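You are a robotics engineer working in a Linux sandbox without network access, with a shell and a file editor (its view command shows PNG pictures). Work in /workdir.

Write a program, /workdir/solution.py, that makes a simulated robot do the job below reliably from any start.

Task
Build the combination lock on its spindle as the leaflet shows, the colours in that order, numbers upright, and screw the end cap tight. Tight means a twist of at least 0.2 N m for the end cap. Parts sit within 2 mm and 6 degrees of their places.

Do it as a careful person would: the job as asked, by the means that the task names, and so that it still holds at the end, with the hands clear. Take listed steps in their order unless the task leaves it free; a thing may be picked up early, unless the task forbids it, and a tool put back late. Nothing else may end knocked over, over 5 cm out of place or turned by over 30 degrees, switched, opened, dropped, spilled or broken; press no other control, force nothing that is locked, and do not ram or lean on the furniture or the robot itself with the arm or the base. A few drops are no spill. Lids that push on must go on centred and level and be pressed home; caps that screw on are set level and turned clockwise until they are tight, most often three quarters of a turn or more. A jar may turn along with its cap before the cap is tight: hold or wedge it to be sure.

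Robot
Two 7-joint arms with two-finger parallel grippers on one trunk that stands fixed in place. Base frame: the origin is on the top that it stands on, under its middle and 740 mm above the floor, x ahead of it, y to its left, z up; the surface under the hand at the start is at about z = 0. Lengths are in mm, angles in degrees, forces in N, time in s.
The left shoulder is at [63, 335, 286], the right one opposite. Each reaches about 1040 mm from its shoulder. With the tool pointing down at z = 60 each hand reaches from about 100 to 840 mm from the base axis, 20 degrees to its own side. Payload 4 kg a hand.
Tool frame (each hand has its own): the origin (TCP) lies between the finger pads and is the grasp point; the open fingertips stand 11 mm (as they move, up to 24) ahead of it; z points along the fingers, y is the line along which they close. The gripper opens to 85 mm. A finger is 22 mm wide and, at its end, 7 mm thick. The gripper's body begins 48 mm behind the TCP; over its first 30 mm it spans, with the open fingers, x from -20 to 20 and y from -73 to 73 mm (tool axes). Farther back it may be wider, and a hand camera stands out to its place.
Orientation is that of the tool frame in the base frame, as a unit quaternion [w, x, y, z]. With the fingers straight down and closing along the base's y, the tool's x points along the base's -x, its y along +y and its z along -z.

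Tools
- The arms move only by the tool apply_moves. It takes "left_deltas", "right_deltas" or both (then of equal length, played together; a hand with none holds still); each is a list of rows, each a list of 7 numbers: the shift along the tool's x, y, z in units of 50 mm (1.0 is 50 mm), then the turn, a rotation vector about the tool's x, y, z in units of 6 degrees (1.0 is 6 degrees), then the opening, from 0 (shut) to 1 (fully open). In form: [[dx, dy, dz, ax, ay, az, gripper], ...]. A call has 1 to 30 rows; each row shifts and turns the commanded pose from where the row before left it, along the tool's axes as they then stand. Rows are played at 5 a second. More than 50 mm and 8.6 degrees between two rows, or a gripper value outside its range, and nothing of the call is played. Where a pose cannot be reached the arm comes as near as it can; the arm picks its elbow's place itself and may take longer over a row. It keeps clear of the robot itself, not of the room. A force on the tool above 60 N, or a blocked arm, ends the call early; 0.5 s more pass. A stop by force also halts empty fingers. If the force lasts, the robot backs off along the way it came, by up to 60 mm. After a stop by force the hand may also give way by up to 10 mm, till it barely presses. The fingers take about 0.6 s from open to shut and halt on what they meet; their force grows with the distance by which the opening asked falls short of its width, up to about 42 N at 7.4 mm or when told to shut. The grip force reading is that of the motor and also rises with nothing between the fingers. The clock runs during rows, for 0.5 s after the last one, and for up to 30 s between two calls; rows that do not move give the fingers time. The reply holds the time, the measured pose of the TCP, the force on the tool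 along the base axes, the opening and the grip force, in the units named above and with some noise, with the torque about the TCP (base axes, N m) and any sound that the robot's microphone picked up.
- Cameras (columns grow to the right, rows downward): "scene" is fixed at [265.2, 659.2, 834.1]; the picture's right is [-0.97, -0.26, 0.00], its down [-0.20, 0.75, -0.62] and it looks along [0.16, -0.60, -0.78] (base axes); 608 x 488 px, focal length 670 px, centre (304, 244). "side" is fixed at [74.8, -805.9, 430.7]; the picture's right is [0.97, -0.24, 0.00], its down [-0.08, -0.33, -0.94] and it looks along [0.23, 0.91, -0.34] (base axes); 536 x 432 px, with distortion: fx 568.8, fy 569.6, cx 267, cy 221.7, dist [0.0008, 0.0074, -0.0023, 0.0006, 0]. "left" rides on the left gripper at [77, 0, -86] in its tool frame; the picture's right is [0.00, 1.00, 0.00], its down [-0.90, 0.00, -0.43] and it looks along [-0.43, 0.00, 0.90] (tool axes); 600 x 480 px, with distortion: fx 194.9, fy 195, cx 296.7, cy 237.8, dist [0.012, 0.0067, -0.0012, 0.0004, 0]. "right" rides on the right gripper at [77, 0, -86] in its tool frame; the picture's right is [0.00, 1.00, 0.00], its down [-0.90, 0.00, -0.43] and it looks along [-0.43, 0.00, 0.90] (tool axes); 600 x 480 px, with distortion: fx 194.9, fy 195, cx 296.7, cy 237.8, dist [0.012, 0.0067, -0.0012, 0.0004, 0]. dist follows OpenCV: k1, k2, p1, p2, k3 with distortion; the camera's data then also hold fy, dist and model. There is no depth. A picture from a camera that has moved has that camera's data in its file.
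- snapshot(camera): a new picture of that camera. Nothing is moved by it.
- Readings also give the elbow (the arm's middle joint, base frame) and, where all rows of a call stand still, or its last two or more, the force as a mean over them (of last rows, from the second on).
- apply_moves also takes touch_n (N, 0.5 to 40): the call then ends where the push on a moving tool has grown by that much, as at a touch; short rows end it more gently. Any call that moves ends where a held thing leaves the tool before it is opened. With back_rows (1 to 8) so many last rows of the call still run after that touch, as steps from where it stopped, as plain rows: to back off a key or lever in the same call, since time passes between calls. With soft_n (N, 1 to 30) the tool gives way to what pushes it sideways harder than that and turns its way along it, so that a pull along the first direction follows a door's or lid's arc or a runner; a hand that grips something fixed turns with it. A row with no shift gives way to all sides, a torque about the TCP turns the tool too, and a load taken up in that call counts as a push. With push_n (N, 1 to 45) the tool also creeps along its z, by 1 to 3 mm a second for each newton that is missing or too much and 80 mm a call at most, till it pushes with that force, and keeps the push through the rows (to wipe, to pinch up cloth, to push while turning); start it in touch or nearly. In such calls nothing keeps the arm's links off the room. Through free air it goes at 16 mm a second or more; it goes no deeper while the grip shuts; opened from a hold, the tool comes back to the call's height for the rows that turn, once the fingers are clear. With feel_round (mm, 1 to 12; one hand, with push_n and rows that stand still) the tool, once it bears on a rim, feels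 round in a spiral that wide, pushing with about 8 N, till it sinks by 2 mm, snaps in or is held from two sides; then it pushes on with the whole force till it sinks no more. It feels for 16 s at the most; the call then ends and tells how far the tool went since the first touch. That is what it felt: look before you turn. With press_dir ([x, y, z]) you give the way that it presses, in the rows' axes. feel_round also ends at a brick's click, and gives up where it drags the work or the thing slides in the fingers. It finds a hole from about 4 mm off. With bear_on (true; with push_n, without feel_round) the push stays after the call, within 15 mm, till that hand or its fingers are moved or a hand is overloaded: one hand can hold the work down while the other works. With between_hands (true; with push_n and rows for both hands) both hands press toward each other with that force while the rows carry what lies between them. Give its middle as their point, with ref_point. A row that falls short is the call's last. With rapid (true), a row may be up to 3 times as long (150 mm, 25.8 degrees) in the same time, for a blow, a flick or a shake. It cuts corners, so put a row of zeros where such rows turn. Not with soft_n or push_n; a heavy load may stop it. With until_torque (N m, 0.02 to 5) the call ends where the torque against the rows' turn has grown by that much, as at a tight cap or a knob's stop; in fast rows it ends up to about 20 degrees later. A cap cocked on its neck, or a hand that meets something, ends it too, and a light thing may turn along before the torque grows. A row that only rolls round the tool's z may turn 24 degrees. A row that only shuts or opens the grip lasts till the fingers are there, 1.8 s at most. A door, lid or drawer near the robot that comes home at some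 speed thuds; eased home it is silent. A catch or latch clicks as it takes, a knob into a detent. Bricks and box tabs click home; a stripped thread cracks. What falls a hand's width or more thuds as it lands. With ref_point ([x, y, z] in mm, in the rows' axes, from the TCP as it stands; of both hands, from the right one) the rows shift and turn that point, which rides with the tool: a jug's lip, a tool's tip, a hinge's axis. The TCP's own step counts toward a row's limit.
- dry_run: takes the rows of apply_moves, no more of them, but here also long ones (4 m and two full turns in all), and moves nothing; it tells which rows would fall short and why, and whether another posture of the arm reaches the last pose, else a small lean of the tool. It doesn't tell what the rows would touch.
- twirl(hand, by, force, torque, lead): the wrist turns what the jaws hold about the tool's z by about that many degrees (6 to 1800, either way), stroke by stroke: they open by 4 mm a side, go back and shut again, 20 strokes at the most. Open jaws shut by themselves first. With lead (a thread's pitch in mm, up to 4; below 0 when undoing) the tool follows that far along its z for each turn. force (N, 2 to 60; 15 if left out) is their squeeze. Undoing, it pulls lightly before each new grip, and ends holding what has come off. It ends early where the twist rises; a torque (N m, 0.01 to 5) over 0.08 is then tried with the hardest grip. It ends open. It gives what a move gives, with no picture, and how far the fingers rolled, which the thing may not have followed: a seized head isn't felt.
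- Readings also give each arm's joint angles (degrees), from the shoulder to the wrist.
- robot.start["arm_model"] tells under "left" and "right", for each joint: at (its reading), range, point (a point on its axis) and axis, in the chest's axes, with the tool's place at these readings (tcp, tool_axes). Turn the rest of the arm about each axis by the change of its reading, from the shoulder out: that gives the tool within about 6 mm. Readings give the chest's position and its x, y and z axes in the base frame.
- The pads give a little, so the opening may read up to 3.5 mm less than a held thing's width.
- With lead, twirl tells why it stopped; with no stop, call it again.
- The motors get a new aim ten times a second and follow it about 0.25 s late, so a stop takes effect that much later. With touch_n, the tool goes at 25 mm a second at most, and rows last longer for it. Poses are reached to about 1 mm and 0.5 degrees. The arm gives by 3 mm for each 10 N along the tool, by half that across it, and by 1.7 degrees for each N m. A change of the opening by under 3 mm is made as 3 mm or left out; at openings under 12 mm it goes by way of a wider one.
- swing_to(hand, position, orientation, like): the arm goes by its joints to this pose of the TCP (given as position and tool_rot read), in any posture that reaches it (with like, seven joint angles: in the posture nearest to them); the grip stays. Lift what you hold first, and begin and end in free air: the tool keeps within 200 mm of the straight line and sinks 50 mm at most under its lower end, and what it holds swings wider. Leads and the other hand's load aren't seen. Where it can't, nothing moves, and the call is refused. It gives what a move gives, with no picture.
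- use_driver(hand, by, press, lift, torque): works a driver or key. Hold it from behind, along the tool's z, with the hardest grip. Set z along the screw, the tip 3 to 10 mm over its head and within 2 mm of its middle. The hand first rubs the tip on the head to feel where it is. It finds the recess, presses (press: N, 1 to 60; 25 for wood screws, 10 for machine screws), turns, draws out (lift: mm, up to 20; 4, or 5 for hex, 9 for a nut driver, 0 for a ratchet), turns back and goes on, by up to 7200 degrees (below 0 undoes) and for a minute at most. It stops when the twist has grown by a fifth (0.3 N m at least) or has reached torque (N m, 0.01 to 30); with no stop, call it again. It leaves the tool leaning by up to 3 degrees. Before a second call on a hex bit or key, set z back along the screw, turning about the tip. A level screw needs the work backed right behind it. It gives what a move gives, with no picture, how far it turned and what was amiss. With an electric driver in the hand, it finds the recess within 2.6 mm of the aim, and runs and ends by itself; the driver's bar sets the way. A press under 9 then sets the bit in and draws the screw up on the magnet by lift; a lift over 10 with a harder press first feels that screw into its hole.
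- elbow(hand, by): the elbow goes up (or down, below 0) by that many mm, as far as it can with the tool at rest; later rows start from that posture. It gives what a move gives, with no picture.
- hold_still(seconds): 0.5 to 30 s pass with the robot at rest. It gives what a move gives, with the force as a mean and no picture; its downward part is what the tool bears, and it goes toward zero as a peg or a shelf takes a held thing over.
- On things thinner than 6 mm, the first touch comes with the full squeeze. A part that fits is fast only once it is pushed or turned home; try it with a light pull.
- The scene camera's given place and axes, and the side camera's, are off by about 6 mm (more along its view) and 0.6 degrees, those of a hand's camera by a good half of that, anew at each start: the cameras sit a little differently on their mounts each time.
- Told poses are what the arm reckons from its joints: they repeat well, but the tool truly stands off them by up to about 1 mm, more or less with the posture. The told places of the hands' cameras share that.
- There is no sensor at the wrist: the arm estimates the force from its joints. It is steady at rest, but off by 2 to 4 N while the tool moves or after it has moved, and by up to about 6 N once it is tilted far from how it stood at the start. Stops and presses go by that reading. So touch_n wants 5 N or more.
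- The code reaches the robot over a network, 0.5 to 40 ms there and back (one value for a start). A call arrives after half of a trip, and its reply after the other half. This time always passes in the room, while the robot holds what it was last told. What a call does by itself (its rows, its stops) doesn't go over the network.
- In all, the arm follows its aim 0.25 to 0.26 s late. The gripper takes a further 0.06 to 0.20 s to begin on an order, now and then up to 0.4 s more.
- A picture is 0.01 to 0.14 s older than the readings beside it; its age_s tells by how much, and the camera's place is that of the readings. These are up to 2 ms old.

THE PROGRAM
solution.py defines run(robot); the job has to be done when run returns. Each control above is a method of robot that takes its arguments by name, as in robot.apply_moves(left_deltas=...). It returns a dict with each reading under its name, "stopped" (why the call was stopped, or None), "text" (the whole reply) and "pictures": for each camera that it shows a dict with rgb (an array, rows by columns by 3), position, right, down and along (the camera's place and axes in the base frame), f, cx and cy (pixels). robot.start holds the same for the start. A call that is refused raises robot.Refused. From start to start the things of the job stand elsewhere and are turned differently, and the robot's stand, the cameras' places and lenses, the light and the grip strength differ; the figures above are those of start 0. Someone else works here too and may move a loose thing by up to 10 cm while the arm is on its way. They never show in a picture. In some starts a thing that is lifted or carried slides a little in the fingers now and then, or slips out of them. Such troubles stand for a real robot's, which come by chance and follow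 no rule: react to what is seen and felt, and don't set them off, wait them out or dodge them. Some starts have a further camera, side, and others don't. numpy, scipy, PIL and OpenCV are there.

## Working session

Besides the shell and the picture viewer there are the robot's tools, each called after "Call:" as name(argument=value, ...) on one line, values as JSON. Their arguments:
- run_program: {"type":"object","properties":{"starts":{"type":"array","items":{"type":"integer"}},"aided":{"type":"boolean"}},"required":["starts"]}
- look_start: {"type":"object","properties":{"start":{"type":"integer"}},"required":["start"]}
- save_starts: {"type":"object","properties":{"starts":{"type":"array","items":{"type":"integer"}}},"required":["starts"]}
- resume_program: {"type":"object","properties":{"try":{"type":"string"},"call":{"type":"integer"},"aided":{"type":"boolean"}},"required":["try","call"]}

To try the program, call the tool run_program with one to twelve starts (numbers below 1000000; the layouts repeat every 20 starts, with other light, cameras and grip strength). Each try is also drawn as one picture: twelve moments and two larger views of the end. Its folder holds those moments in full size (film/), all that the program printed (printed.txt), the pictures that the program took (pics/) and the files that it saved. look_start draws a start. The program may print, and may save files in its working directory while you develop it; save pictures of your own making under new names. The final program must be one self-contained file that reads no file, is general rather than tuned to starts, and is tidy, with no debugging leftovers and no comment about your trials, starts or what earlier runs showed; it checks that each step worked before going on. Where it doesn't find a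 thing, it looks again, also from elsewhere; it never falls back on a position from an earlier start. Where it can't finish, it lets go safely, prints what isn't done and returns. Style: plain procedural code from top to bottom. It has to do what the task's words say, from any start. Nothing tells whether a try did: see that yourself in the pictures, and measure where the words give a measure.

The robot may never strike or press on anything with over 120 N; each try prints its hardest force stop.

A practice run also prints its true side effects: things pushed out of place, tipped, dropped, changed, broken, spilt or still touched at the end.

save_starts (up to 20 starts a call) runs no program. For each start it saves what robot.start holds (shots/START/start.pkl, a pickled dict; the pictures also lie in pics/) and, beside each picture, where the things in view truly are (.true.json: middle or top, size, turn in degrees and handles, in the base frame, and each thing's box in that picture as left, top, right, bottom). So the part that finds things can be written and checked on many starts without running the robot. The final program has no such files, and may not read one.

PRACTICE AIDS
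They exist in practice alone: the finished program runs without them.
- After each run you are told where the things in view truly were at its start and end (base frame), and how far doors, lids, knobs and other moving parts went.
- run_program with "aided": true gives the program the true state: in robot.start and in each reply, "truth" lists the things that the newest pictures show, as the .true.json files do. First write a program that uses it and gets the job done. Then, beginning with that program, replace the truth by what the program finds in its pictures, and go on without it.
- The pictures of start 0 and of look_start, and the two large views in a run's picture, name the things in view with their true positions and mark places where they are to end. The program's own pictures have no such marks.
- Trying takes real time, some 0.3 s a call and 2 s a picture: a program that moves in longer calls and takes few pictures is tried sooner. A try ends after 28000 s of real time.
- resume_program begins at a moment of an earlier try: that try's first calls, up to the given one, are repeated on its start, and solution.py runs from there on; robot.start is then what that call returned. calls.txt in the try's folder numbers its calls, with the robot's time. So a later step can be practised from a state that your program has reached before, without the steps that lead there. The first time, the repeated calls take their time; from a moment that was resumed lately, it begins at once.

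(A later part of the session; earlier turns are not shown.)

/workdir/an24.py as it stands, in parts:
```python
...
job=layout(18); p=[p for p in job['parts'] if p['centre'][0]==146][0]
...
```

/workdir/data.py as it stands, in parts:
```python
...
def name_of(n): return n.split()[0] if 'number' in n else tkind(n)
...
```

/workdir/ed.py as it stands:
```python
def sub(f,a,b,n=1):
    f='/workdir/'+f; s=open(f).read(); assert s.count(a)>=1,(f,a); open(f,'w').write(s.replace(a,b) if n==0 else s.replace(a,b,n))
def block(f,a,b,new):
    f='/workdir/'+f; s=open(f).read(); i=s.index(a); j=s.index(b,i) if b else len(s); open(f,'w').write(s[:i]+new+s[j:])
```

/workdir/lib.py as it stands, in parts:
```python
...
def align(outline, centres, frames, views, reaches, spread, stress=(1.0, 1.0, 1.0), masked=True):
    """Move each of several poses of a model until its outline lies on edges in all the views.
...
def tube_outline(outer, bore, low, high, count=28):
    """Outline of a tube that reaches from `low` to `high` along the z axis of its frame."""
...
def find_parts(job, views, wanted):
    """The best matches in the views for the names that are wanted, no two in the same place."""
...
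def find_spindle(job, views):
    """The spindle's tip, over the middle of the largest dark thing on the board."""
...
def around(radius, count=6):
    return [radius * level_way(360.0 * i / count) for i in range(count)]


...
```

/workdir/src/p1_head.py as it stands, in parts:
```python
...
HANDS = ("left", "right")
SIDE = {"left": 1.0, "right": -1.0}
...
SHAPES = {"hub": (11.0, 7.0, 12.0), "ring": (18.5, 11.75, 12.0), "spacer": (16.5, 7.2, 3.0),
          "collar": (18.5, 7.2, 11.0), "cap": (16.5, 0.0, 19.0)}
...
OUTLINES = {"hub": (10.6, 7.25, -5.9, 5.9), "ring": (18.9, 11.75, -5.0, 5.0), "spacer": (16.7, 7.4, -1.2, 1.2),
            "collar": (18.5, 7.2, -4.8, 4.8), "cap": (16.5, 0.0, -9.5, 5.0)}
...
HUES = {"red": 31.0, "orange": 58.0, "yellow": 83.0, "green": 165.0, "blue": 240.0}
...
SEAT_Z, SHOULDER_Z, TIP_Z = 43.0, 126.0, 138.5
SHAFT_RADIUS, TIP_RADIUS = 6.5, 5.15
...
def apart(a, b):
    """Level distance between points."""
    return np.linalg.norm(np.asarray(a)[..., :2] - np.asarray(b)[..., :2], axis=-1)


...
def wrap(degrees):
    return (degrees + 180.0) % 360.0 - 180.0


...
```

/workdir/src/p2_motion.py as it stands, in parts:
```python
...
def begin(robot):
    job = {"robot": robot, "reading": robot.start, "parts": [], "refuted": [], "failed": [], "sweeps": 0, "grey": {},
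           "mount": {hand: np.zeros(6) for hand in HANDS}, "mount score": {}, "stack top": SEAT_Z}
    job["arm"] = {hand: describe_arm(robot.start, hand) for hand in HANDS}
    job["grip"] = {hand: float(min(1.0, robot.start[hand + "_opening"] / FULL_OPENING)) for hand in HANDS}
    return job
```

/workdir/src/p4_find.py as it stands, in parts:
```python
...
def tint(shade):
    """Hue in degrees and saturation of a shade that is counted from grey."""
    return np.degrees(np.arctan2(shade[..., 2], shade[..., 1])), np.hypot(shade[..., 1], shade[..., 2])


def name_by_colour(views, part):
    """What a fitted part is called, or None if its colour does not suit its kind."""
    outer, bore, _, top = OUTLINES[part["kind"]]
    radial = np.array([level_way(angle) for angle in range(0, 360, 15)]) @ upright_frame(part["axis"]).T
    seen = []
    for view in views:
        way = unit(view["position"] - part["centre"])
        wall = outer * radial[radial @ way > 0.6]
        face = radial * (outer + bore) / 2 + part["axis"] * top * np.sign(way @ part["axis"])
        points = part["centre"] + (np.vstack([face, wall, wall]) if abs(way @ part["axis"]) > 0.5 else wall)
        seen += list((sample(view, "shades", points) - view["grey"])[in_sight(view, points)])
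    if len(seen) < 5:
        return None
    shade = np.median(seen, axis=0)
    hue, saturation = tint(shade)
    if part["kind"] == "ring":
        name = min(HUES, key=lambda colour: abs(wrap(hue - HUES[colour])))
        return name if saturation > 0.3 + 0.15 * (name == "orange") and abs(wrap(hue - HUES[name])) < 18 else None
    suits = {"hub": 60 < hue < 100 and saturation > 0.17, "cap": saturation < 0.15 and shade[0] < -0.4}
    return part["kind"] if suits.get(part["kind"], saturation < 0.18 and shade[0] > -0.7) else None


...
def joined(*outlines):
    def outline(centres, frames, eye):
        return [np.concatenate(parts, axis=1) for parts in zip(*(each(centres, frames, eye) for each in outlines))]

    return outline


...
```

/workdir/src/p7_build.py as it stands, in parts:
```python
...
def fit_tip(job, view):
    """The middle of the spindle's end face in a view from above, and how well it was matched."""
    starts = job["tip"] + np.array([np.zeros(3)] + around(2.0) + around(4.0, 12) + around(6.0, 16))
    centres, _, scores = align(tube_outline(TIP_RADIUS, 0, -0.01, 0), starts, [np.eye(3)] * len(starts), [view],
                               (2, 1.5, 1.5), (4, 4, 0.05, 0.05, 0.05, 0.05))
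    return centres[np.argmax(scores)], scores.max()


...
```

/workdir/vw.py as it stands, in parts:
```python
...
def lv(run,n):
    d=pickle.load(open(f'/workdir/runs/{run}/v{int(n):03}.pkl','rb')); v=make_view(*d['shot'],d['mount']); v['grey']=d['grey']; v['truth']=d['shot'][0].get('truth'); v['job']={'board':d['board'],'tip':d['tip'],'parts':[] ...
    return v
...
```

```bash
cd /workdir && cat src/p7_build.py t_main.py ed.py build.py lg.sh
```

```text
# ---------------------------------------------------------------- building the lock

def fit_tip(job, view):
    """The middle of the spindle's end face in a view from above, and how well it was matched."""
    starts = job["tip"] + np.array([np.zeros(3)] + around(2.0) + around(4.0, 12) + around(6.0, 16))
    centres, _, scores = align(tube_outline(TIP_RADIUS, 0, -0.01, 0), starts, [np.eye(3)] * len(starts), [view],
                               (2, 1.5, 1.5), (4, 4, 0.05, 0.05, 0.05, 0.05))
    return centres[np.argmax(scores)], scores.max()


def take_aim(job, hand, part, held):
    """Hold the part beside the spindle, with the camera over the tip, and measure both in one picture.

    Returns the pose in which the part's underside is centred on the tip, or None if that cannot be found."""
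    outer, _, height = SHAPES[part["kind"]]
    lean = work_lean(job, part)
    for axes in spindle_axes(job, hand, lean)[:3]:
        beside = job["tip"] + UP * (height / 2 + 12) - level_way(heading_of(axes)) * (outer + 9 if lean else 68)
        arrived = go(job, hand, beside - axes @ held, axes)
        if not holds(job, hand, part):
            break
        if arrived:
            view = look(job, hand)
            position, axes = measured(job, hand)
            guess = dict(part, centre=view["tool"][0] + axes @ held, axis=UP)
            centre, _, score = refit(view, guess, (2, 2, 0.5, 1, 1, 1), [np.zeros(3)] + around(2.0) + around(4.5, 10))
            tip, tip_score = fit_tip(job, view)
            if min(score, tip_score) > 0.25:
                job["tip"] = np.append(tip[:2], TIP_Z)
                return position + tip - centre + UP * height / 2, axes
    return None


def sink(job, hand, aim, axes, level):
    """Lower the held part until its underside is at this level or it meets something. Returns the level reached."""
    for _ in range(2):
        if follow(job, hand, [(aim + UP * (level - TIP_Z), axes)], step=2.5, touch_n=6) or is_empty(job, hand):
            break
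    return TIP_Z + measured(job, hand)[0][2] - aim[2]


def thread(job, hand, aim, axes, start, goal, slack, nudges):
    """Slide the held part down the spindle from one level to another, trying a little to each side where it catches.

    Returns the level reached."""
    level = start
    for nudge in [np.zeros(3)] + nudges:
        here = measured(job, hand)[0]
        if here[2] < aim[2] + start - TIP_Z - 1:
            start = level + 3
            shift(job, hand, UP * 3)
        settle(job, hand, aim + nudge + UP * (start - TIP_Z), axes)
        level = sink(job, hand, aim + nudge, axes, goal)
        if level < goal + slack or is_empty(job, hand):
            break
    return level


def withdraw(job, hand, part):
    set_opening(job, hand, open_width(part))
    shift(job, hand, UP * max(0.0, TIP_Z + 48 - measured(job, hand)[0][2]), step=15.0)


def level_on_spindle(job, hand, part, seat):
    """The level at which slanted views show the part's underside on the spindle, or None if it is not there."""
    height = SHAPES[part["kind"]][2]
    guess = dict(part, centre=np.append(job["tip"][:2], seat + height / 2), axis=UP)
    sights = [UP]
    for _ in range(3):
        view = look_closely(job, hand, guess["centre"], sights, measured(job, hand), 115.0)
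        sights.append(view["position"] - guess["centre"])
        across = unit(np.cross(UP, sights[-1]))
        offsets = [UP * rise + across * aside for rise in np.arange(0, TIP_Z - seat, 3) for aside in (-3, 0, 3)]
        centre, _, score = refit(view, guess, (0.7, 0.7, 4, 2, 2, 2), offsets)
        if score > 0.33 and name_by_colour([view], dict(guess, centre=centre)) == part["name"]:
            return centre[2] - height / 2
    return None


def grip_on_spindle(job, hand, part, level):
    """Take hold again of a part that hangs on the spindle above its seat. Returns its centre in the tool's axes."""
    hanging = dict(part, centre=np.append(job["tip"][:2], level + SHAPES[part["kind"]][2] / 2), axis=UP)
    heading = heading_of(spindle_axes(job, hand, WORK_LEAN)[0])
    position, axes = grasp_pose(job, hanging, hand_points(open_width(part)), heading, WORK_LEAN, 0.0)
    if go(job, hand, position + UP * (TIP_Z + 15 - level), axes):
        if follow(job, hand, [(position, axes)], step=3.0, touch_n=8):
            set_opening(job, hand, 0.0)
    return (hanging["centre"] - position) @ axes


def fit(job, name, seat):
    """Fetch a part and slide it down the spindle onto its seat."""
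    for _ in range(7):
        hand, part, held = fetch(job, name)
        lean = work_lean(job, part)
        aim = take_aim(job, hand, part, held)
        if aim is not None:
            goal = max(seat + (4.5 if name == "spacer" else 0.3), 0.0 if lean else 70.0)
            nudges = around(0.8) + around(1.6) + around(2.4, 10)
            short = thread(job, hand, *aim, TIP_Z + 8, goal, 3.0, nudges) - goal
            if short < 6 or not holds(job, hand, part):
                felt_seat = short < 3 and holds(job, hand, part)
                withdraw(job, hand, part)
                level = level_on_spindle(job, hand, part, seat)
                if felt_seat if level is None else level < seat + 5:
                    job["stack top"] = seat + SHAPES[part["kind"]][2]
                    return
                if level is not None:
                    held, lean = grip_on_spindle(job, hand, part, level), WORK_LEAN
        put_back(job, hand, part, held, lean)
    raise Unfinished(f"the {name} could not be put on the spindle")


def put_back(job, hand, part, held, lean):
    """After a failed attempt, lift the part off the spindle and lay it on the board, or look for it if it is lost."""
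    if holds(job, hand, part):
        shift(job, hand, UP * max(15.0, TIP_Z + 48 - measured(job, hand)[0][2]), step=4.0)
    if holds(job, hand, part):
        lay_flat(job, hand, part, held, lean)
    else:
        withdraw(job, hand, part)
        survey(job)


def twirl(job, hand, way, **options):
    """Turn the cap one way until the wrist stops. Returns how far the fingers rolled."""
    rolled = 0.0
    for _ in range(4):
        job["reading"] = job["robot"].twirl(hand=hand, by=1800 * way, force=15, lead=THREAD_PITCH * way, **options)
        rolled += abs(job["reading"].get("fingers rolled", 0.0))
        if job["reading"]["stopped"]:
            break
    return rolled


def screw_cap(job):
    """Set the cap on the spindle's thread and turn it until it is tight."""
    for _ in range(5):
        hand, part, held = fetch(job, "cap")
        found = take_aim(job, hand, part, held)
        if found is not None:
            aim, axes = found
            top = thread(job, hand, aim + 9 * axes[:, 1], axes, TIP_Z + 8, TIP_Z - 6, 0.0, [])
            shift(job, hand, UP * 6)
            level = thread(job, hand, aim, axes, top + 5, top - 10, 7.8, around(1.5) + around(3.0, 10))
            if level < top - 2.2 and holds(job, hand, part):
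                rolled = twirl(job, hand, 1, torque=TIGHT_TORQUE)
                if "torque asked" in (job["reading"]["stopped"] or "") and rolled > 600:
                    withdraw(job, hand, part)
                    if level_on_spindle(job, hand, part, job["stack top"]) is not None:
                        return
                else:
                    twirl(job, hand, -1)
                    set_opening(job, hand, 0.0)
        put_back(job, hand, part, held, 0.0)
    raise Unfinished("the cap could not be screwed tight")


def stack_of(colours):
    """The parts in the order of the leaflet, each with the level of its seat."""
    steps, level = [], SEAT_Z
    for colour in colours:
        steps += [("hub", level), (colour, level), ("spacer", level + 12.2)]
        level += 15.5
    return steps[:-1] + [("collar", steps[-1][1])]


def let_go(job, hand):
    """Set down whatever the hand still holds."""
    if job["grip"][hand] == 0 and not is_empty(job, hand):
        shift(job, hand, UP * (BOARD_TOP + 24 - measured(job, hand)[0][2]), step=4.0, touch_n=6)
        set_opening(job, hand, job["reading"][hand + "_opening"] + 13)
        shift(job, hand, UP * 100, step=15.0)


def run(robot):
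    job = begin(robot)
    job["to fit"] = [name for name, _ in stack_of(HUES)] + ["cap"]
    try:
        while "tip" not in job and job["sweeps"] < 3:
            survey(job)
        if "tip" not in job:
            raise Unfinished("the board with the lock was not found")
        steps = stack_of(read_leaflet(job))
        job["to fit"] = [name for name, _ in steps] + ["cap"]
        for name, seat in steps:
            fit(job, name, seat)
            job["to fit"].remove(name)
        screw_cap(job)
    except (Unfinished, robot.Refused) as trouble:
        print(f"Not done: {trouble}. Still to fit: {', '.join(job['to fit'])}.")
    for hand in HANDS:
        let_go(job, hand)
        park(job, hand)
import pickle,functools,time as _time,traceback
np.set_printoptions(precision=1,suppress=True,linewidth=220)
_S={'n':0,'depth':0,'truth':{},'calls':0}
def _f(x):
    if isinstance(x,dict):
        if 'robot' in x: return ''
        if 'rgb' in x: return 'view%s'%x.get('n')
        if 'centre' in x: return '<%s %s tilt %.0f s %.2f>'%(x.get('name'),x['centre'],tilt_of(x['axis']),x.get('score',0))
        if 'pose' in x: return '<plan %s %s %s direct %s ll %.0f s %.0f>'%(x['hand'],x['pose'][0],_f(x['pose'][1]),x['direct'],x['level lean'],x['score'])
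        return '{..}'
    if isinstance(x,np.ndarray):
        if x.shape==(3,3): return 'h%.0f/l%.0f'%(heading_of(x),np.degrees(np.arcsin(np.clip(x[2,0],-1,1))))
        return np.array2string(x,precision=2) if x.size<7 else '..'
    if isinstance(x,(list,tuple)): return '('+', '.join(_f(a) for a in x[:17])+')' if len(x)<18 and not (len(x)>3 and isinstance(x[0],np.ndarray)) else '..'
    if isinstance(x,(float,np.floating)): return '%.2f'%x
    return str(x)
def _log(s): print('%6.1f '%_S.get('t',0)+'  '*_S['depth']+s,file=open('log.txt','a'))
def _wrap(name,pre=False,only=None):
    f=globals()[name]
    def g(*a,**k):
        if pre: _log('> '+name+' '+' '.join(_f(x) for x in a)); _S['depth']+=1
        try: r=f(*a,**k)
        finally:
            if pre: _S['depth']-=1
        if only is None or only(r,a): _log(('< '+name if pre else name+' '+' '.join(_f(x) for x in a))+' = '+_f(r))
        return r
    globals()[name]=g
class _R:
    def __init__(s,r): s.r=r; s.start=r.start; s.Refused=r.Refused
    def __getattr__(s,n):
        def g(**k):
            r=getattr(s.r,n)(**k); _S['calls']+=1; _S['t']=r.get('time_s',_S.get('t',0))
            if n=='snapshot':
                _S['last']=r.get('truth')
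                for t in _S['last'] or []:
                    key=(t['name'],tuple(np.round(np.array(t['centre'])/6)))
                    if key not in _S['truth'] and _S['n']>6 and t['centre'][2]<35 and not any(a[0]==key[0] and np.abs(np.subtract(a[1],key[1])).max()<2 for a in _S['truth']): _log('TRUTH new %s %s tilt %s'%(t['name'],t['centre'],t['tilt']))
                    _S['truth'][key]=1
            h=next((h for h in HANDS if h+'_deltas' in k or k.get('hand')==h),None)
            if n!='dry_run' and (r.get('stopped') or r.get('heard') or n in('twirl','swing_to')):
                _log('!! call %d %s %s: %s | %s F %s open %s %s'%(_S['calls'],n,h,(r.get('stopped') or '')[:95],np.array(r.get(f'{h}_position',0)),r.get(f'{h}_ft_force'),r.get(f'{h}_opening'),r.get('heard','')))
                if n=='twirl': _log(str({a:b for a,b in r.items() if not a.startswith(('left','right','chest','text','pictures','truth'))})+str(r[h+'_ft_torque']))
            if n=='dry_run' and any('fall short' in key for key in r): _log('dry: '+r['text'][:260].replace('\n',' | '))
            return r
        return g
_shoot,_develop=shoot,develop
def shoot(job,hand):
    s=_shoot(job,hand); _S['n']+=1; s[0]['n']=_S['n']; s[0]['truth']=_S.get('last'); return s
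def develop(job,hand,shot):
    v=_develop(job,hand,shot); v['n']=shot[0]['n']
    pickle.dump({'shot':(dict(shot[0]),)+shot[1:],'hand':hand,'mount':job['mount'][hand],'grey':v['grey'],'board':job['board'],'tip':job.get('tip')},open('v%03d.pkl'%v['n'],'wb'))
    return v
_survey=survey
def survey(job):
    _log('survey (call %d)'%_S['calls']); _survey(job); _log('  mounts %s %s tip %s'%(_f(list(job['mount'].values())),_f(list(job['mount score'].values())),job.get('tip'))); _log('  '+' '.join(_f(p) for p in job['parts']))
_fit=fit
def fit(job,name,seat):
    _log('==== %s (call %d)'%(name,_S['calls'])); return _fit(job,name,seat)
for _n in 'take lay_flat take_aim thread screw_cap put_back grip_on_spindle'.split(): _wrap(_n,True)
for _n in 'read_colours examine refit fit_tip sink level_on_spindle'.split(): _wrap(_n)
_wrap('travel',only=lambda r,a:not r)
_wrap('fit_hub',only=lambda r,a:len(a[1])==1 and _S['depth']>0)
_wrap('plan_grasp',only=lambda r,a:len(a[2])==1)
_wrap('identify',only=lambda r,a:len(a[1])==2)
_run=run
def run(robot):
    t=_time.process_time()
    try: _run(_R(robot))
    except Exception: _log(traceback.format_exc()); raise
    print('sim',_S['t'],'cpu',round(_time.process_time()-t),'pics',_S['n'],'calls',_S['calls'])
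def sub(f,a,b,n=1):
    f='/workdir/'+f; s=open(f).read(); assert s.count(a)>=1,(f,a); open(f,'w').write(s.replace(a,b) if n==0 else s.replace(a,b,n))
def block(f,a,b,new):
    f='/workdir/'+f; s=open(f).read(); i=s.index(a); j=s.index(b,i) if b else len(s); open(f,'w').write(s[:i]+new+s[j:])
import sys,glob
# build.py [extra files...] -> solution.py (all src/p*.py) ; lib.py always gets src/p*.py
src=''.join(open(f).read() for f in sorted(glob.glob('/workdir/src/p*.py')))
open('/workdir/lib.py','w').write(src)
if len(sys.argv)>1:
    extra=''.join('\n\n'+open(f).read() for f in sys.argv[1:] if f!='final')
    open('/workdir/solution.py','w').write(src.rstrip('\n')+'\n'+extra)
#!/bin/bash
# short view of a run's log: only the unusual lines
for d in "$@"; do echo "##### $d"; grep -E '!!|dry|TRUTH|survey|lay_flat|= False|= None|Traceback|Error|rolled' $d/log.txt | grep -v 'screw_cap = None' | sed -E 's/the force on the tool changed by as much as was asked[^|]*/touch /; s/stopped in row [0-9]+ \((left|right) hand\): //; s/apply_moves //' | cut -c1-${W:-170}; done
```

```bash
cd /workdir && cat vw.py crops.py an27.py an28.py an32.py an33.py; ls; ls -d tries/* runs/* 2>/dev/null | tail -20
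```

```text
from crops import *
import sys,re,time
def lv(run,n):
    d=pickle.load(open(f'/workdir/runs/{run}/v{int(n):03}.pkl','rb')); v=make_view(*d['shot'],d['mount']); v['grey']=d['grey']; v['truth']=d['shot'][0].get('truth'); v['job']={'board':d['board'],'tip':d['tip'],'parts':[]}; v['hand']=d['hand']; v['n']=int(n)
    return v
def overlay(v,p,half=36,scale=3,outl=None):
    im,A=crop(v,p['centre'],half,scale)
    pts,_,sh=(outl or tube_outline(*OUTLINES[p["kind"]]))(p['centre'][None],upright_frame(p['axis'])[None],v['position'])
    u,w,_=project(v,pts[sh])
    for a,b in zip(u,w): cv2.circle(im,(int(round(a*scale+A[0,2])),int(round(b*scale+A[1,2]))),0,(0,255,0),-1)
    return im
def lab(im,t): cv2.putText(im,t,(2,12),0,.42,(0,255,255)); return im
def vec(s): return np.array(s.split(),float)
def examines(run):
    L=open(f'/workdir/runs/{run}/log.txt').read().split('\n')
    for i,l in enumerate(L):
        m=re.search(r'identify  \(view(\d+), view(\d+)\) \[(.*?)\] \((\w+)\) True',l)
        if m: yield int(m[1]),int(m[2]),vec(m[3]),m[4],l
def nearest_truth(v,c,kind):
    ts=[t for t in v['truth'] or [] if tkind(t['name'])==kind and apart(t['centre'],c)<18]
    return min(ts,key=lambda t:apart(t['centre'],c)) if ts else None
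from data import *
def crop(v,c,half=36,scale=3):
    u,w,_=project(v,np.array(c,float)); M=np.float32([[scale,0,(half-u)*scale],[0,scale,(half-w)*scale]])
    return cv2.warpAffine(v['rgb'][...,::-1].copy(),M,(2*half*scale,)*2,flags=cv2.INTER_CUBIC),M
def grid(ims,cols,out='/workdir/v/a.png'):
    ims=list(ims)
    while len(ims)%cols: ims.append(np.zeros_like(ims[0]))
    cv2.imwrite(out,np.vstack([np.hstack(ims[i:i+cols]) for i in range(0,len(ims),cols)]))
if __name__=='__main__':
    ims=[]
    for run in RUNS:
        for n,t in enumerate(truth_job(run)['things']):
            k=kind_of(t['name'])
            if (20<t['tilt']<170 and k!='ring') or (k in('cap','collar') and len(ims)<8):
                for i in (0,1):
                    im,_=crop(load(f'{run}/cl_{n:02}_{i}.pkl'),t['centre']); cv2.putText(im,f"{run[-7:]} {k} {t['tilt']}",(2,12),0,.45,(0,255,255)); ims.append(im)
    grid(ims[:40],8)
from vw import *
import glob
def ringviews(runs):
  for run in runs:
    L=open(f'runs/{run}/log.txt').read().split('\n')
    for i,l in enumerate(L):
        if 'level_on_spindle' in l and not l.endswith('None'):
            m=re.search(r'refit view(\d+) <(\w+) \[(.*?)\].* = \(\[(.*?)\], \[.*?\], (.*?)\)',L[i-1])
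            if m and m[2] in HUES: yield run,lv(run,m[1]),{'kind':'ring','name':m[2],'centre':vec(m[4]),'axis':UP}
def unroll(v,p,span=70,step=1.0,hs=np.arange(7,-7.1,-.33)):
    way=v['position']-p['centre']; e1=unit(way-(way@p['axis'])*p['axis']); e2=np.cross(p['axis'],e1)
    a=np.radians(np.arange(-span,span+.1,step))[None,:,None]
    pts=p['centre']+18.5*(np.cos(a)*e1+np.sin(a)*e2)+hs[:,None,None]*p['axis']
    v['f32']=np.float32(v['rgb'])
    return sample(v,'f32',pts)
if __name__=='__main__':
    ims=[]
    for n in (52,55,56,57,58,60,61):
        v=lv('013_start28',n)
        for name,z in (('yellow',64.5),('blue',49)):
            p={'kind':'ring','name':name,'centre':np.append(v['job']['tip'][:2],z),'axis':UP}
            ims.append(cv2.resize(np.uint8(unroll(v,p))[...,::-1],None,fx=2,fy=2))
    for run,v,p in ringviews(['014_start28','014_start25','014_start30','014_start38','013_start22','013_start21']):
        ims.append(cv2.resize(np.uint8(unroll(v,p))[...,::-1],None,fx=2,fy=2))
    grid([np.pad(i,((2,2),(2,2),(0,0))) for i in ims],5)
from an27 import *
def digit_strip(font,thick,w,h,blur):
    cells=[]
    for d in "0123456789":
        ink=np.zeros((120,120),np.uint8); cv2.putText(ink,d,(25,95),font,3,255,thick,cv2.LINE_AA)
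        x,y,ww,hh=cv2.boundingRect(ink); g=ink[y:y+hh,x+ww//2-int(hh*.42):x+ww//2+int(hh*.42)]
        g=cv2.resize(np.float32(g),(w,h),interpolation=cv2.INTER_AREA)
        cells.append(np.pad(g,(((18-h)//2,18-h-(18-h)//2),((24-w)//2,24-w-(24-w)//2))))
    s=np.hstack(cells+cells[:4]); s=cv2.GaussianBlur(s,(0,0),blur)
    return s
def prep(x): return x-cv2.blur(x,(24,1),borderType=cv2.BORDER_REFLECT)
def margin(U,name,strip):
    ink=-U[...,:2].mean(-1) if name=='yellow' else U.min(-1)
    ink=prep(np.float32(ink)); s=prep(strip)
    return [max(cv2.matchTemplate(s,np.ascontiguousarray(k[t:t+18]),cv2.TM_CCOEFF_NORMED).max() for t in range(len(ink)-17)) for k in (ink,ink[::-1,::-1])]
if __name__=='__main__':
  data=[(unroll(v,p,51,1.5,np.arange(5.75,-5.8,-.5)),p['name']) for run,v,p in ringviews(['014_start28','014_start25','014_start30','014_start38','013_start22','013_start21','013_start31','013_start28'])]
  np.set_printoptions(precision=2,suppress=True,linewidth=200)
  for font,thick in ((0,8),(0,11),(2,8)):
    for w,h in ((12,14),(13,15),(12,16),(14,16)):
      for blur in (.8,1.3):
        st=digit_strip(font,thick,w,h,blur); r=np.array([margin(U,n,st) for U,n in data]); d=r[:,0]-r[:,1]
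        print(font,thick,w,h,blur,'up %.2f'%r[:,0].mean(),'margin mean %.3f'%d.mean(),np.sort(d)[:8])
  cv2.imwrite('v/a.png',cv2.resize(np.uint8(np.vstack([digit_strip(0,9,12,14,.5),digit_strip(2,8,12,14,.5)])),None,fx=4,fy=4))
  print(cv2.__version__)
from an30 import *
STEPS=stack_of(['blue','yellow','red','green','orange'])
def step_of(run,n):
    L=open(f'runs/{run}/log.txt').read(); i=L.index(f'fit_tip  view{n} '); k=L[:i].count('==== ')-1
    return k+1 if 'screw_cap' in L[:i] else k
def rims(k,count,cnt=28):
    out=[tube_outline(TIP_RADIUS,0,-.01,0)]
    for name,seat in STEPS[:k][-count:]:
        outer,_,_,top=OUTLINES[kind_of(name)]; z=seat+SHAPES[kind_of(name)][2]/2+top-TIP_Z
        out.append(tube_outline(outer,0,z-.01,z,cnt))
    return joined(*out)
D=[d+(step_of(d[0],d[1]['n']),) for d in aims()]
for count,cnt,tilt,reach in ((1,28,.5,(2,1.5,1.5)),(2,28,.5,(2,1.5,1.5)),(2,20,1,(2,1.5,1.5)),(2,20,.3,(2,1.5,1.5)),(2,28,.15,(2,1.5,1.5)),(2,14,.3,(2,1.5,1.5))):
    E=[]
    for run,v,name,c,true,k in D:
        t,s=variant(rims(k,count,cnt),(4,4,.05,tilt,tilt,.05),reach)(v); e=(t-true); ax=tool_axes(heading_of(v['tool'][1]),0); E.append([*(e@ax)[:2],s])
    E=np.array(E); d=np.hypot(E[:,0],E[:,1]); print(count,cnt,tilt,'mean',E.mean(0),'sd',E.std(0),'>1.3:',(d>1.3).sum(),'min s',np.sort(E[:,2])[:3])
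    print('    ',' '.join(f"{D[i][0][1:3]}_{D[i][0][9:]}:{D[i][1]['n']}{D[i][2][:3]}{E[i]}" for i in np.argsort(-d)[:7]))
from vw import *
import os
np.set_printoptions(precision=2,suppress=True,linewidth=200)
def seen_of(views,part):
    outer, bore, _, top = OUTLINES[part["kind"]]
    radial = np.array([level_way(angle) for angle in range(0, 360, 15)]) @ upright_frame(part["axis"]).T
    seen = []
    for view in views:
        way = unit(view["position"] - part["centre"])
        wall = outer * radial[radial @ way > 0.6]
        face = radial * (outer + bore) / 2 + part["axis"] * top * np.sign(way @ part["axis"])
        points = part["centre"] + (np.vstack([face, wall, wall]) if abs(way @ part["axis"]) > 0.5 else wall)
        seen += list((sample(view, "shades", points) - view["grey"])[in_sight(view, points)])
    return np.array(seen)
R={}
for run in sorted(os.listdir('runs')):
    if run<'012' or not os.path.exists(f'runs/{run}/log.txt'): continue
    for a,b,c,kind,l in examines(run):
        vs=[lv(run,a),lv(run,b)]; t=nearest_truth(vs[1],c,kind)
        if t is None or t['tilt']>9 or kind=='hub': continue
        p=fit_part(vs[0]['job'],vs,kind,c,False); s=seen_of(vs,p); sat=tint(s)[1]
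        m=np.median(s,axis=0); m2=np.median(s[sat>=np.percentile(sat,60)],axis=0)
        R.setdefault(t['name'],[]).append([*tint(m),m[0],*tint(m2),p['score']])
for k,v in R.items():
    v=np.array(v); print(f'{k:20}',len(v),'min',v.min(0),'max',v.max(0))
__pycache__
an1.py
an10.py
an11.py
an12.py
an13.py
an14.py
an15.py
an16.py
an17.py
an18.py
an19.py
an2.py
an20.py
an21.py
an22.py
an23.py
an24.py
an25.py
an26.py
an27.py
an28.py
an29.py
an3.py
an30.py
an31.py
an32.py
an33.py
an4.py
an5.py
an6.py
an7.py
an8.py
an9.py
avg.pkl
build.py
crops.py
data.py
dev.py
ed.py
lg.sh
lib.py
m1.py
m2.py
mont.py
mounts.pkl
mounts_ref.pkl
part_motion.py
pics
runs
shots
show.py
sim.py
solution.py
src
start0
t_collect.py
t_main.py
tab.py
v
vw.py
runs/010_start11
runs/010_start17
runs/010_start18
runs/010_start5
runs/010_start7
runs/010_start8
runs/010_start9
runs/011_start19
runs/012_start1
runs/012_start2
runs/012_start8
runs/012_start9
runs/013_start21
runs/013_start22
runs/013_start28
runs/013_start31
runs/014_start25
runs/014_start28
runs/014_start30
runs/014_start38
```

```bash
cd /workdir; cat sim.py; nproc
```

```text
from vw import *
import json,glob
def layout(i):
    seen={}
    for f in glob.glob(f'/workdir/shots/{i}/pics/*.true.json'):
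        for t in json.load(open(f))['things']:
            seen[(t['name'],tuple(t.get('centre',t.get('top',[]))))]=t
    d=pickle.load(open(f'/workdir/shots/{i}/start.pkl','rb'))
    class R: start=d
    job=begin(R)
    sp=[t for t in seen.values() if 'spacer' in t['name']]
    c=np.array([t['centre'] for t in sp]); tip=np.array([np.median(c[:,0])-110,c[:,1].min()-36,TIP_Z])
    job['tip']=tip; job['board']={'middle':tip[:2]+[55,0],'axes':np.eye(2),'half':np.array([131.,312])}
    for t in seen.values():
        k=tkind(t['name'])
        if k not in SHAPES: continue
        c=np.array(t['centre'],float); tilt=t['tilt']; tilt=min(tilt,180-tilt)
        loc=c[:2]-job['board']['middle']; e=np.abs(loc)-job['board']['half']
        way=np.array([np.sign(loc[0]),0,0]) if e[0]>e[1] else np.array([0,np.sign(loc[1]),0])
        ax=UP if tilt<9 else np.cos(np.radians(tilt))*UP+np.sin(np.radians(tilt))*way
        job['parts'].append({'kind':k,'name':t['name'].split()[0] if k=='ring' else k,'centre':c,'axis':ax,'score':.8})
    return job
def show(job,p):
    t=time.time(); pl=plan_grasp(job,p,HANDS)
    if pl is None: return f"{p['name']:7}{p['centre']} T{tilt_of(p['axis']):.0f} NONE"
    pos,ax=pl['pose']
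    return f"{p['name']:7}{p['centre']} T{tilt_of(p['axis']):.0f} s {pl['score']:.0f} {pl['hand']} h{heading_of(ax):.0f} l{np.degrees(np.arcsin(ax[2,0])):.0f} cover {pad_cover(p,pos,ax):.1f} direct {pl['direct']} lee {leeway(job,pl['hand'],pos,ax):.0f} room {room_to_spindle(job,pos,ax,open_width(p)):.0f} ll {pl['level lean']:.0f} t {time.time()-t:.1f}"
if __name__=='__main__':
    np.set_printoptions(precision=0,suppress=True)
    for i in map(int,sys.argv[1:]) if sys.argv[1:] else range(20):
        job=layout(i); print('layout',i,job['tip'])
        for p in job['parts']:
            s=show(job,p)
            if "NONE" in s or float(s.split(' s ')[1].split()[0])<28 or "NONE" in s: print('   ',s)
2
```

```bash
cd /workdir && cp -r src src_014 && python3 - <<'E'
from ed import *
block('src/p7_build.py','def fit_tip','def take_aim','''def fit_tip(job, view):
    """The middle of the spindle's end face in a view from above, and how well it was matched.

    The rim of the topmost part on the spindle is matched along with it."""
    outline = tube_outline(TIP_RADIUS, 0, -0.01, 0)
    if job["top kind"]:
        outer, _, _, top = OUTLINES[job["top kind"]]
        level = job["stack top"] - SHAPES[job["top kind"]][2] / 2 + top - TIP_Z
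        outline = joined(outline, tube_outline(outer, 0, level - 0.01, level))
    starts = job["tip"] + np.array([np.zeros(3)] + around(2.0) + around(4.0, 12) + around(6.0, 16))
    centres, _, scores = align(outline, starts, [np.eye(3)] * len(starts), [view], (2, 1.5, 1.5),
                               (4, 4, 0.05, 0.5, 0.5, 0.05))
    return centres[np.argmax(scores)], scores.max()


''')
sub('src/p7_build.py','''job["stack top"] = seat + SHAPES[part["kind"]][2]''','''job["stack top"], job["top kind"] = seat + SHAPES[part["kind"]][2], part["kind"]''')
sub('src/p2_motion.py','''"stack top": SEAT_Z}''','''"stack top": SEAT_Z, "top kind": None}''')
sub('src/p4_find.py','''    shade = np.median(seen, axis=0)
    hue, saturation = tint(shade)
    if part["kind"] == "ring":
        name = min(HUES, key=lambda colour: abs(wrap(hue - HUES[colour])))
        return name if saturation > 0.3 + 0.15 * (name == "orange") and abs(wrap(hue - HUES[name])) < 18 else None
''','''    seen = np.array(seen)
    if part["kind"] == "ring":
        saturations = tint(seen)[1]
        hue, saturation = tint(np.median(seen[saturations >= np.percentile(saturations, 60)], axis=0))
        name = min(HUES, key=lambda colour: abs(wrap(hue - HUES[colour])))
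        least = 0.5 if name == "orange" and part["score"] < 0.55 else 0.36
        return name if saturation > least and abs(wrap(hue - HUES[name])) < 18 else None
    shade = np.median(seen, axis=0)
    hue, saturation = tint(shade)
''')
sub('src/p7_build.py','dict(guess, centre=centre))','dict(guess, centre=centre, score=score))')
E
python3 build.py; python3 an33.py; grep -n "def \|RUNS" data.py; sed -n 1,40p an24.py
```

```text
blue number ring     12 min [-119.27    0.39   -0.41 -121.55    0.54    0.19] max [-113.5     0.77   -0.03 -115.21    0.84    0.76]
spacer ring          43 min [-147.9     0.03   -0.39 -122.54    0.04    0.57] max [95.88  0.08  0.49 94.43  0.09  0.88]
yellow number ring   13 min [72.95  0.53 -0.36 78.11  0.84  0.17] max [85.24  1.12  0.23 82.6   1.26  0.72]
red number ring      10 min [28.85  0.74 -0.33 29.44  0.83  0.59] max [31.02  1.01 -0.05 31.02  1.12  0.72]
green number ring    10 min [165.26   0.46  -0.32 166.43   0.53   0.62] max [168.66   0.6   -0.08 169.68   0.69   0.76]
orange number ring   10 min [55.81  0.43 -0.16 57.46  0.47  0.61] max [64.99  0.98  0.13 60.8   1.14  0.76]
reset collar         10 min [-118.21    0.01   -0.18 -118.2     0.02    0.59] max [-77.79   0.05  -0.   -84.11   0.06   0.76]
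end cap              9 min [-56.65   0.01  -0.84 -93.07   0.02   0.62] max [40.38  0.03 -0.69 55.64  0.05  0.69]
5:def tkind(n): return next(k for k,w in [('hub','hub'),('spacer','spacer'),('ring','number'),('collar','collar'),('cap','cap')] if w in n)
6:def name_of(n): return n.split()[0] if 'number' in n else tkind(n)
7:RUNS=sorted(r for r in glob.glob('/workdir/runs/0*') if os.path.exists(r+'/sv_left0.pkl'))
8:def load(f,mounts=None):
13:def truth_job(run):
from sim import *
np.set_printoptions(precision=0,suppress=True)
job=layout(18); p=[p for p in job['parts'] if p['centre'][0]==146][0]
pts=np.vstack([hand_points(open_width(p)),hand_points(22)])
for h in range(-180,180,30):
  for l in (-40,-20,0,16,33,48):
    pose=grasp_pose(job,p,pts,h,l,0)
    if pad_cover(p,*pose)>3: print(h,l,[(hd,round(leeway(job,hd,*pose)),np.array(posture(job['arm'][hd],*pose))) for hd in HANDS])
print(job['arm'])
```

```bash
cd /workdir && python3 - <<'E'
from ed import *
sub('src/p4_find.py','''        least = 0.5 if name == "orange" and part["score"] < 0.55 else 0.36
''','''        least = 0.5 if 45 < hue < 120 and part["score"] < 0.55 else 0.36  # wood and brass have these hues too
''')
E
python3 build.py; grep -l find_parts an*.py; cat data.py; cat $(grep -l find_parts an*.py | sort -V | tail -1)
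```

```text
an13.py
import glob,pickle,numpy as np,os
import lib
from lib import *
np.set_printoptions(precision=2,suppress=True,linewidth=200)
def tkind(n): return next(k for k,w in [('hub','hub'),('spacer','spacer'),('ring','number'),('collar','collar'),('cap','cap')] if w in n)
def name_of(n): return n.split()[0] if 'number' in n else tkind(n)
RUNS=sorted(r for r in glob.glob('/workdir/runs/0*') if os.path.exists(r+'/sv_left0.pkl'))
def load(f,mounts=None):
    p,r,t=pickle.load(open(f,'rb'))
    h=min(HANDS,key=lambda h:np.linalg.norm(np.array(r[h+'_position'])-p['position']))
    v=make_view(p,measured({'reading':r},h),r[h+'_opening'],np.zeros(6) if mounts is None else mounts[h]); v['hand']=h; v['truth']=t; v['reading']=r; v['file']=f
    return v
def truth_job(run):
    things={}
    for f in sorted(glob.glob(run+'/sv_*.pkl')):
        for t in pickle.load(open(f,'rb'))[2]: things[(t['name'],tuple(t['centre']))]=t
    things=sorted(things.values(),key=lambda t:t['centre'][1])
    sp=sorted([t['centre'] for t in things if 'spacer' in t['name'] and t['centre'][2]>17],key=lambda c:c[1])[0]
    S=np.array([sp[0]-110,sp[1]-36.3,138.5])
    return {'tip':S,'board':{'middle':S[:2]+[55,0],'axes':np.eye(2),'half':np.array([131,312.])},'things':things}
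from an6 import *
WANT=['hub']*5+['spacer']*4+list(HUES)+['collar','cap']
for run in RUNS[1:]:
    tj=truth_job(run); vs=[load(f,M[run]) for f in sorted(glob.glob(f'{run}/sv_*.pkl'))]
    job={'board':find_board(vs),'refuted':[],'parts':[],'arm':{h:{'shoulder':np.array([63,335*SIDE[h],286])} for h in HANDS}}
    for v in vs: v['grey']=grey_shade(job,v)
    t0=time.time(); job['tip']=find_spindle(job,vs); print(run[-7:],'tip',job['tip']-tj['tip'],round(time.time()-t0,1))
    t0=time.time(); ps=find_parts(job,vs,WANT); used=set()
    for t in tj['things']:
        m=[i for i,p in enumerate(ps) if p['name']==name_of(t['name']) and apart(p['centre'],t['centre'])<8]; used|=set(m)
        if not m: print('    missing',t['name'],t['centre'],t['tilt'])
    for i,p in enumerate(ps):
        if i not in used: print('    false',p)
    print('    min score',min(p['score'] for p in ps).round(2),round(time.time()-t0,1))
```

```bash
cd /workdir && cat > an34.py <<'E'
from vw import *
import os
WANT=['hub']*5+['spacer']*4+list(HUES)+['collar','cap']
for run in sys.argv[1:] or [r for r in sorted(os.listdir('runs')) if r>='013' and os.path.exists(f'runs/{r}/v008.pkl')]:
    vs=[lv(run,n) for n in range(1,9)]
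    things={(t['name'],tuple(t['centre'])):t for v in vs for t in v['truth'] or []}
    things=[t for t in things.values() if any(w in t['name'] for w in ('hub','ring','collar','cap')) and 'centre' in t]
    job={'board':vs[0]['job']['board'],'refuted':[],'parts':[],'arm':{h:{'shoulder':np.array([63,335*SIDE[h],286])} for h in HANDS}}
    t0=time.time(); job['tip']=find_spindle(job,vs); print(run)
    ps=find_parts(job,vs,WANT); used=set()
    for t in things:
        m=[i for i,p in enumerate(ps) if p['name']==name_of(t['name']) and apart(p['centre'],t['centre'])<8]; used|=set(m)
        if not m: print('    missing',t['name'],t['centre'],t['tilt'])
    for i,p in enumerate(ps):
        if i not in used: print('    false',p)
    print('    min score',min(p['score'] for p in ps).round(2),round(time.time()-t0,1))
E
python3 an34.py
```

```text
013_start21
    min score 0.56 30.8
013_start22
    min score 0.55 28.9
013_start28
    missing code hub [208.0, -47.0, 15.0] 0
    missing code hub [191.0, -96.0, 15.0] 0
    min score 0.53 39.4
013_start31
    min score 0.54 32.0
014_start25
    min score 0.31 38.3
014_start28
    min score 0.48 40.8
014_start30
    min score 0.43 36.2
014_start38
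    min score 0.57 43.0
```

```bash
cd /workdir && for d in runs/01[1-4]*; do echo "## $d"; grep -E '====|screw_cap|!!|TRUTH' $d/log.txt | grep -v 'as much as was asked' | awk '/====/{n=$3; next} /screw_cap/{n="cap"; next} {print n": "$0}' | grep -v twirl | cut -c1-230; done
```

```text
## runs/011_start19
## runs/012_start1
hub:  115.5   !! call 85 apply_moves right: stopped in row 4 (right hand): the held thing left the tool; the commanded pose is now the meas | [179.3  77.1  68.5] F [0.6, 1.7, -0.7] open 0.0 
yellow:  382.3 !! call 303 swing_to right:  | [ 429.8 -560.   350.3] F [0.4, -0.7, 1.2] open 50.4 
yellow:  440.5 TRUTH new yellow number ring [298.0, -58.0, 15.0] tilt 0
hub:  849.3   !! call 714 apply_moves right: stopped in row 4 (right hand): the held thing left the tool; the commanded pose is now the meas | [224.1 351.  170.4] F [0.2, 1.8, 0.4] open 0.0 
hub:  856.8 TRUTH new code hub [240.0, 369.0, 6.0] tilt 0
collar: 1124.4   !! call 968 apply_moves right: stopped in row 5 (right hand): the held thing left the tool; the commanded pose is now the meas | [363.6 -43.1 182.7] F [-0.6, 1.0, -0.8] open 0.0 
collar: 1127.3 TRUTH new reset collar [384.0, -24.0, 15.0] tilt 0
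## runs/012_start2
:    8.9 !! call 2 swing_to left:  | [429.6 559.8 349.5] F [0.1, 0.5, -0.2] open 85.2 
hub:  214.2 !! call 165 swing_to left:  | [429.4 560.6 349.8] F [0.0, 0.1, -0.9] open 46.0 
red:  388.4 !! call 319 swing_to left:  | [429.4 559.6 349.6] F [0.5, -1.0, 0.1] open 34.8 
hub:  528.3 TRUTH new code hub [250.0, -3.0, 15.0] tilt 0
hub:  673.0 TRUTH new code hub [349.0, -12.0, 15.0] tilt 180
hub:  725.5 TRUTH new code hub [347.0, 61.0, 20.0] tilt 90
## runs/012_start8
:    8.2 !! call 2 swing_to right:  | [ 430.6 -560.   349.6] F [0.6, 1.6, 0.2] open 85.2 
hub:  157.1 TRUTH new code hub [276.0, -213.0, 20.0] tilt 90
hub:  233.0 TRUTH new code hub [211.0, 4.0, 15.0] tilt 0
## runs/012_start9
hub:  104.0 TRUTH new code hub [211.0, 103.0, 15.0] tilt 0
hub:  107.9 TRUTH new code hub [265.0, 104.0, 15.0] tilt 0
yellow:  435.0 TRUTH new yellow number ring [353.0, -105.0, 15.0] tilt 0
collar: 1021.6 TRUTH new reset collar [331.0, 13.0, 15.0] tilt 0
cap: 1085.5   TRUTH new end cap [379.0, 85.0, 19.0] tilt 0
cap: 1202.7 !! call 910 swing_to left:  | [429.7 560.4 349.7] F [-0.4, 2.4, -2.1] open 45.9 
## runs/013_start21
:   11.0 !! call 2 swing_to left:  | [429.9 559.6 350.1] F [-1.1, 1.2, -1.3] open 85.3 
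yellow:  314.0 !! call 233 swing_to right:  | [ 181.6 -235.9  349.5] F [-0.5, 0.2, 0.7] open 49.7 
yellow:  335.3 !! call 240 swing_to right:  | [ 200.9 -268.5  349.9] F [-0.5, -1.0, 1.6] open 49.7 
yellow:  373.9 TRUTH new yellow number ring [351.0, -102.0, 15.0] tilt 0
## runs/013_start22
:    7.4 !! call 2 swing_to left:  | [429.8 559.6 349.8] F [1.4, -0.5, 0.2] open 85.1 
blue:  252.4 TRUTH new blue number ring [419.0, -352.0, 15.0] tilt 0
blue:  252.4 TRUTH new reset collar [401.0, -215.0, 15.0] tilt 0
hub:  535.2 TRUTH new code hub [323.0, -2.0, 15.0] tilt 0
red:  573.1 !! call 461 swing_to left:  | [429.8 560.3 350.5] F [0.6, 0.6, -0.6] open 34.8 
hub:  719.2 TRUTH new code hub [349.0, -11.0, 15.0] tilt 180
green:  763.9 !! call 630 swing_to left:  | [ 279.1 -200.5  349.5] F [1.0, 0.1, -0.5] open 49.9 
orange: 1040.1 TRUTH new orange number ring [360.0, -132.0, 15.0] tilt 0
## runs/013_start28
:   10.8 !! call 2 swing_to right:  | [ 429.6 -560.1  349.8] F [0.5, -1.4, -1.7] open 85.3 
hub:  106.5 TRUTH new code hub [191.0, -96.0, 15.0] tilt 0
blue:  236.1 !! call 145 swing_to left:  | [430.  559.5 349.8] F [0.2, 0.3, -0.8] open 34.9 
hub:  399.3 TRUTH new code hub [298.0, -54.0, 15.0] tilt 0
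yellow:  480.8 TRUTH new yellow number ring [296.0, 5.0, 15.0] tilt 0
## runs/013_start31
:   11.0 !! call 2 swing_to left:  | [429.8 560.5 349.5] F [-1.0, -1.7, -0.2] open 85.1 
blue:  194.4 TRUTH new blue number ring [368.0, -144.0, 15.0] tilt 0
red:  523.6 TRUTH new red number ring [347.0, 107.0, 15.0] tilt 0
spacer:  687.6   !! call 558 apply_moves right: stopped in row 4 (right hand): the held thing left the tool; the commanded pose is now the meas | [396.9   1.5 187. ] F [0.2, -1.5, 1.4] open 0.0 
hub:  833.0 TRUTH new code hub [391.0, -37.0, 15.0] tilt 180
## runs/014_start25
:   10.6 !! call 2 swing_to left:  | [430.2 559.6 350.3] F [-0.4, 1.4, -0.1] open 85.0 
spacer:  466.6   !! call 367 apply_moves left: stopped in row 5 (left hand): the held thing left the tool; the commanded pose is now the measu | [339.8 126.7 195.4] F [0.3, -0.5, 0.4] open 0.0 
hub:  762.1 TRUTH new code hub [237.0, -121.0, 15.0] tilt 0
## runs/014_start28
:   10.8 !! call 2 swing_to right:  | [ 429.9 -560.1  349.6] F [0.4, -1.5, -1.7] open 85.3 
yellow:  347.2 TRUTH new yellow number ring [296.0, 4.0, 15.0] tilt 0
hub:  769.5 TRUTH new code hub [296.0, -54.0, 15.0] tilt 0
hub:  921.3 TRUTH new code hub [189.0, 113.0, 15.0] tilt 0
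cap: 1172.1   TRUTH new end cap [380.0, -164.0, 19.0] tilt 0
## runs/014_start30
:   10.0 !! call 2 swing_to left:  | [429.6 559.6 349.9] F [1.9, 0.1, -0.4] open 85.2 
blue:  189.3 TRUTH new blue number ring [347.0, -122.0, 15.0] tilt 0
hub:  299.2 TRUTH new code hub [255.0, 147.0, 15.0] tilt 0
hub:  868.7 TRUTH new code hub [380.0, 34.0, 15.0] tilt 0
## runs/014_start38
yellow:  361.7 TRUTH new yellow number ring [253.0, -77.0, 15.0] tilt 0
hub:  629.5 !! call 487 swing_to left:  | [168.9 296.6 349.7] F [1.1, -0.9, -0.2] open 34.8 
hub:  635.3 !! call 493 swing_to left:  | [189.2 345.2 350. ] F [0.7, 1.1, -1.3] open 34.8 
hub:  647.9 !! call 505 swing_to left:  | [187.5 354.1 350.2] F [2.6, 0.1, 0.2] open 34.8 
hub:  653.9 !! call 511 swing_to left:  | [151.8 393.3 350.2] F [1.8, 0.9, -0.8] open 34.8 
hub:  663.1 !! call 520 swing_to left:  | [168.3 296.  349.4] F [0.8, -0.6, -1.1] open 34.8 
hub:  668.9 !! call 526 swing_to left:  | [189.2 345.1 349.3] F [1.1, -0.1, -0.8] open 34.8 
hub:  679.9 !! call 536 swing_to left:  | [151.7 393.6 349.8] F [1.6, 0.0, -0.1] open 34.8 
hub:  708.4   !! call 548 swing_to left:  | [153.3 341.3 349.3] F [0.5, 0.0, -1.7] open 34.8 
hub:  736.7 TRUTH new code hub [392.0, 204.0, 15.0] tilt 0
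collar:  986.0 TRUTH new reset collar [332.0, 64.0, 15.0] tilt 0
```

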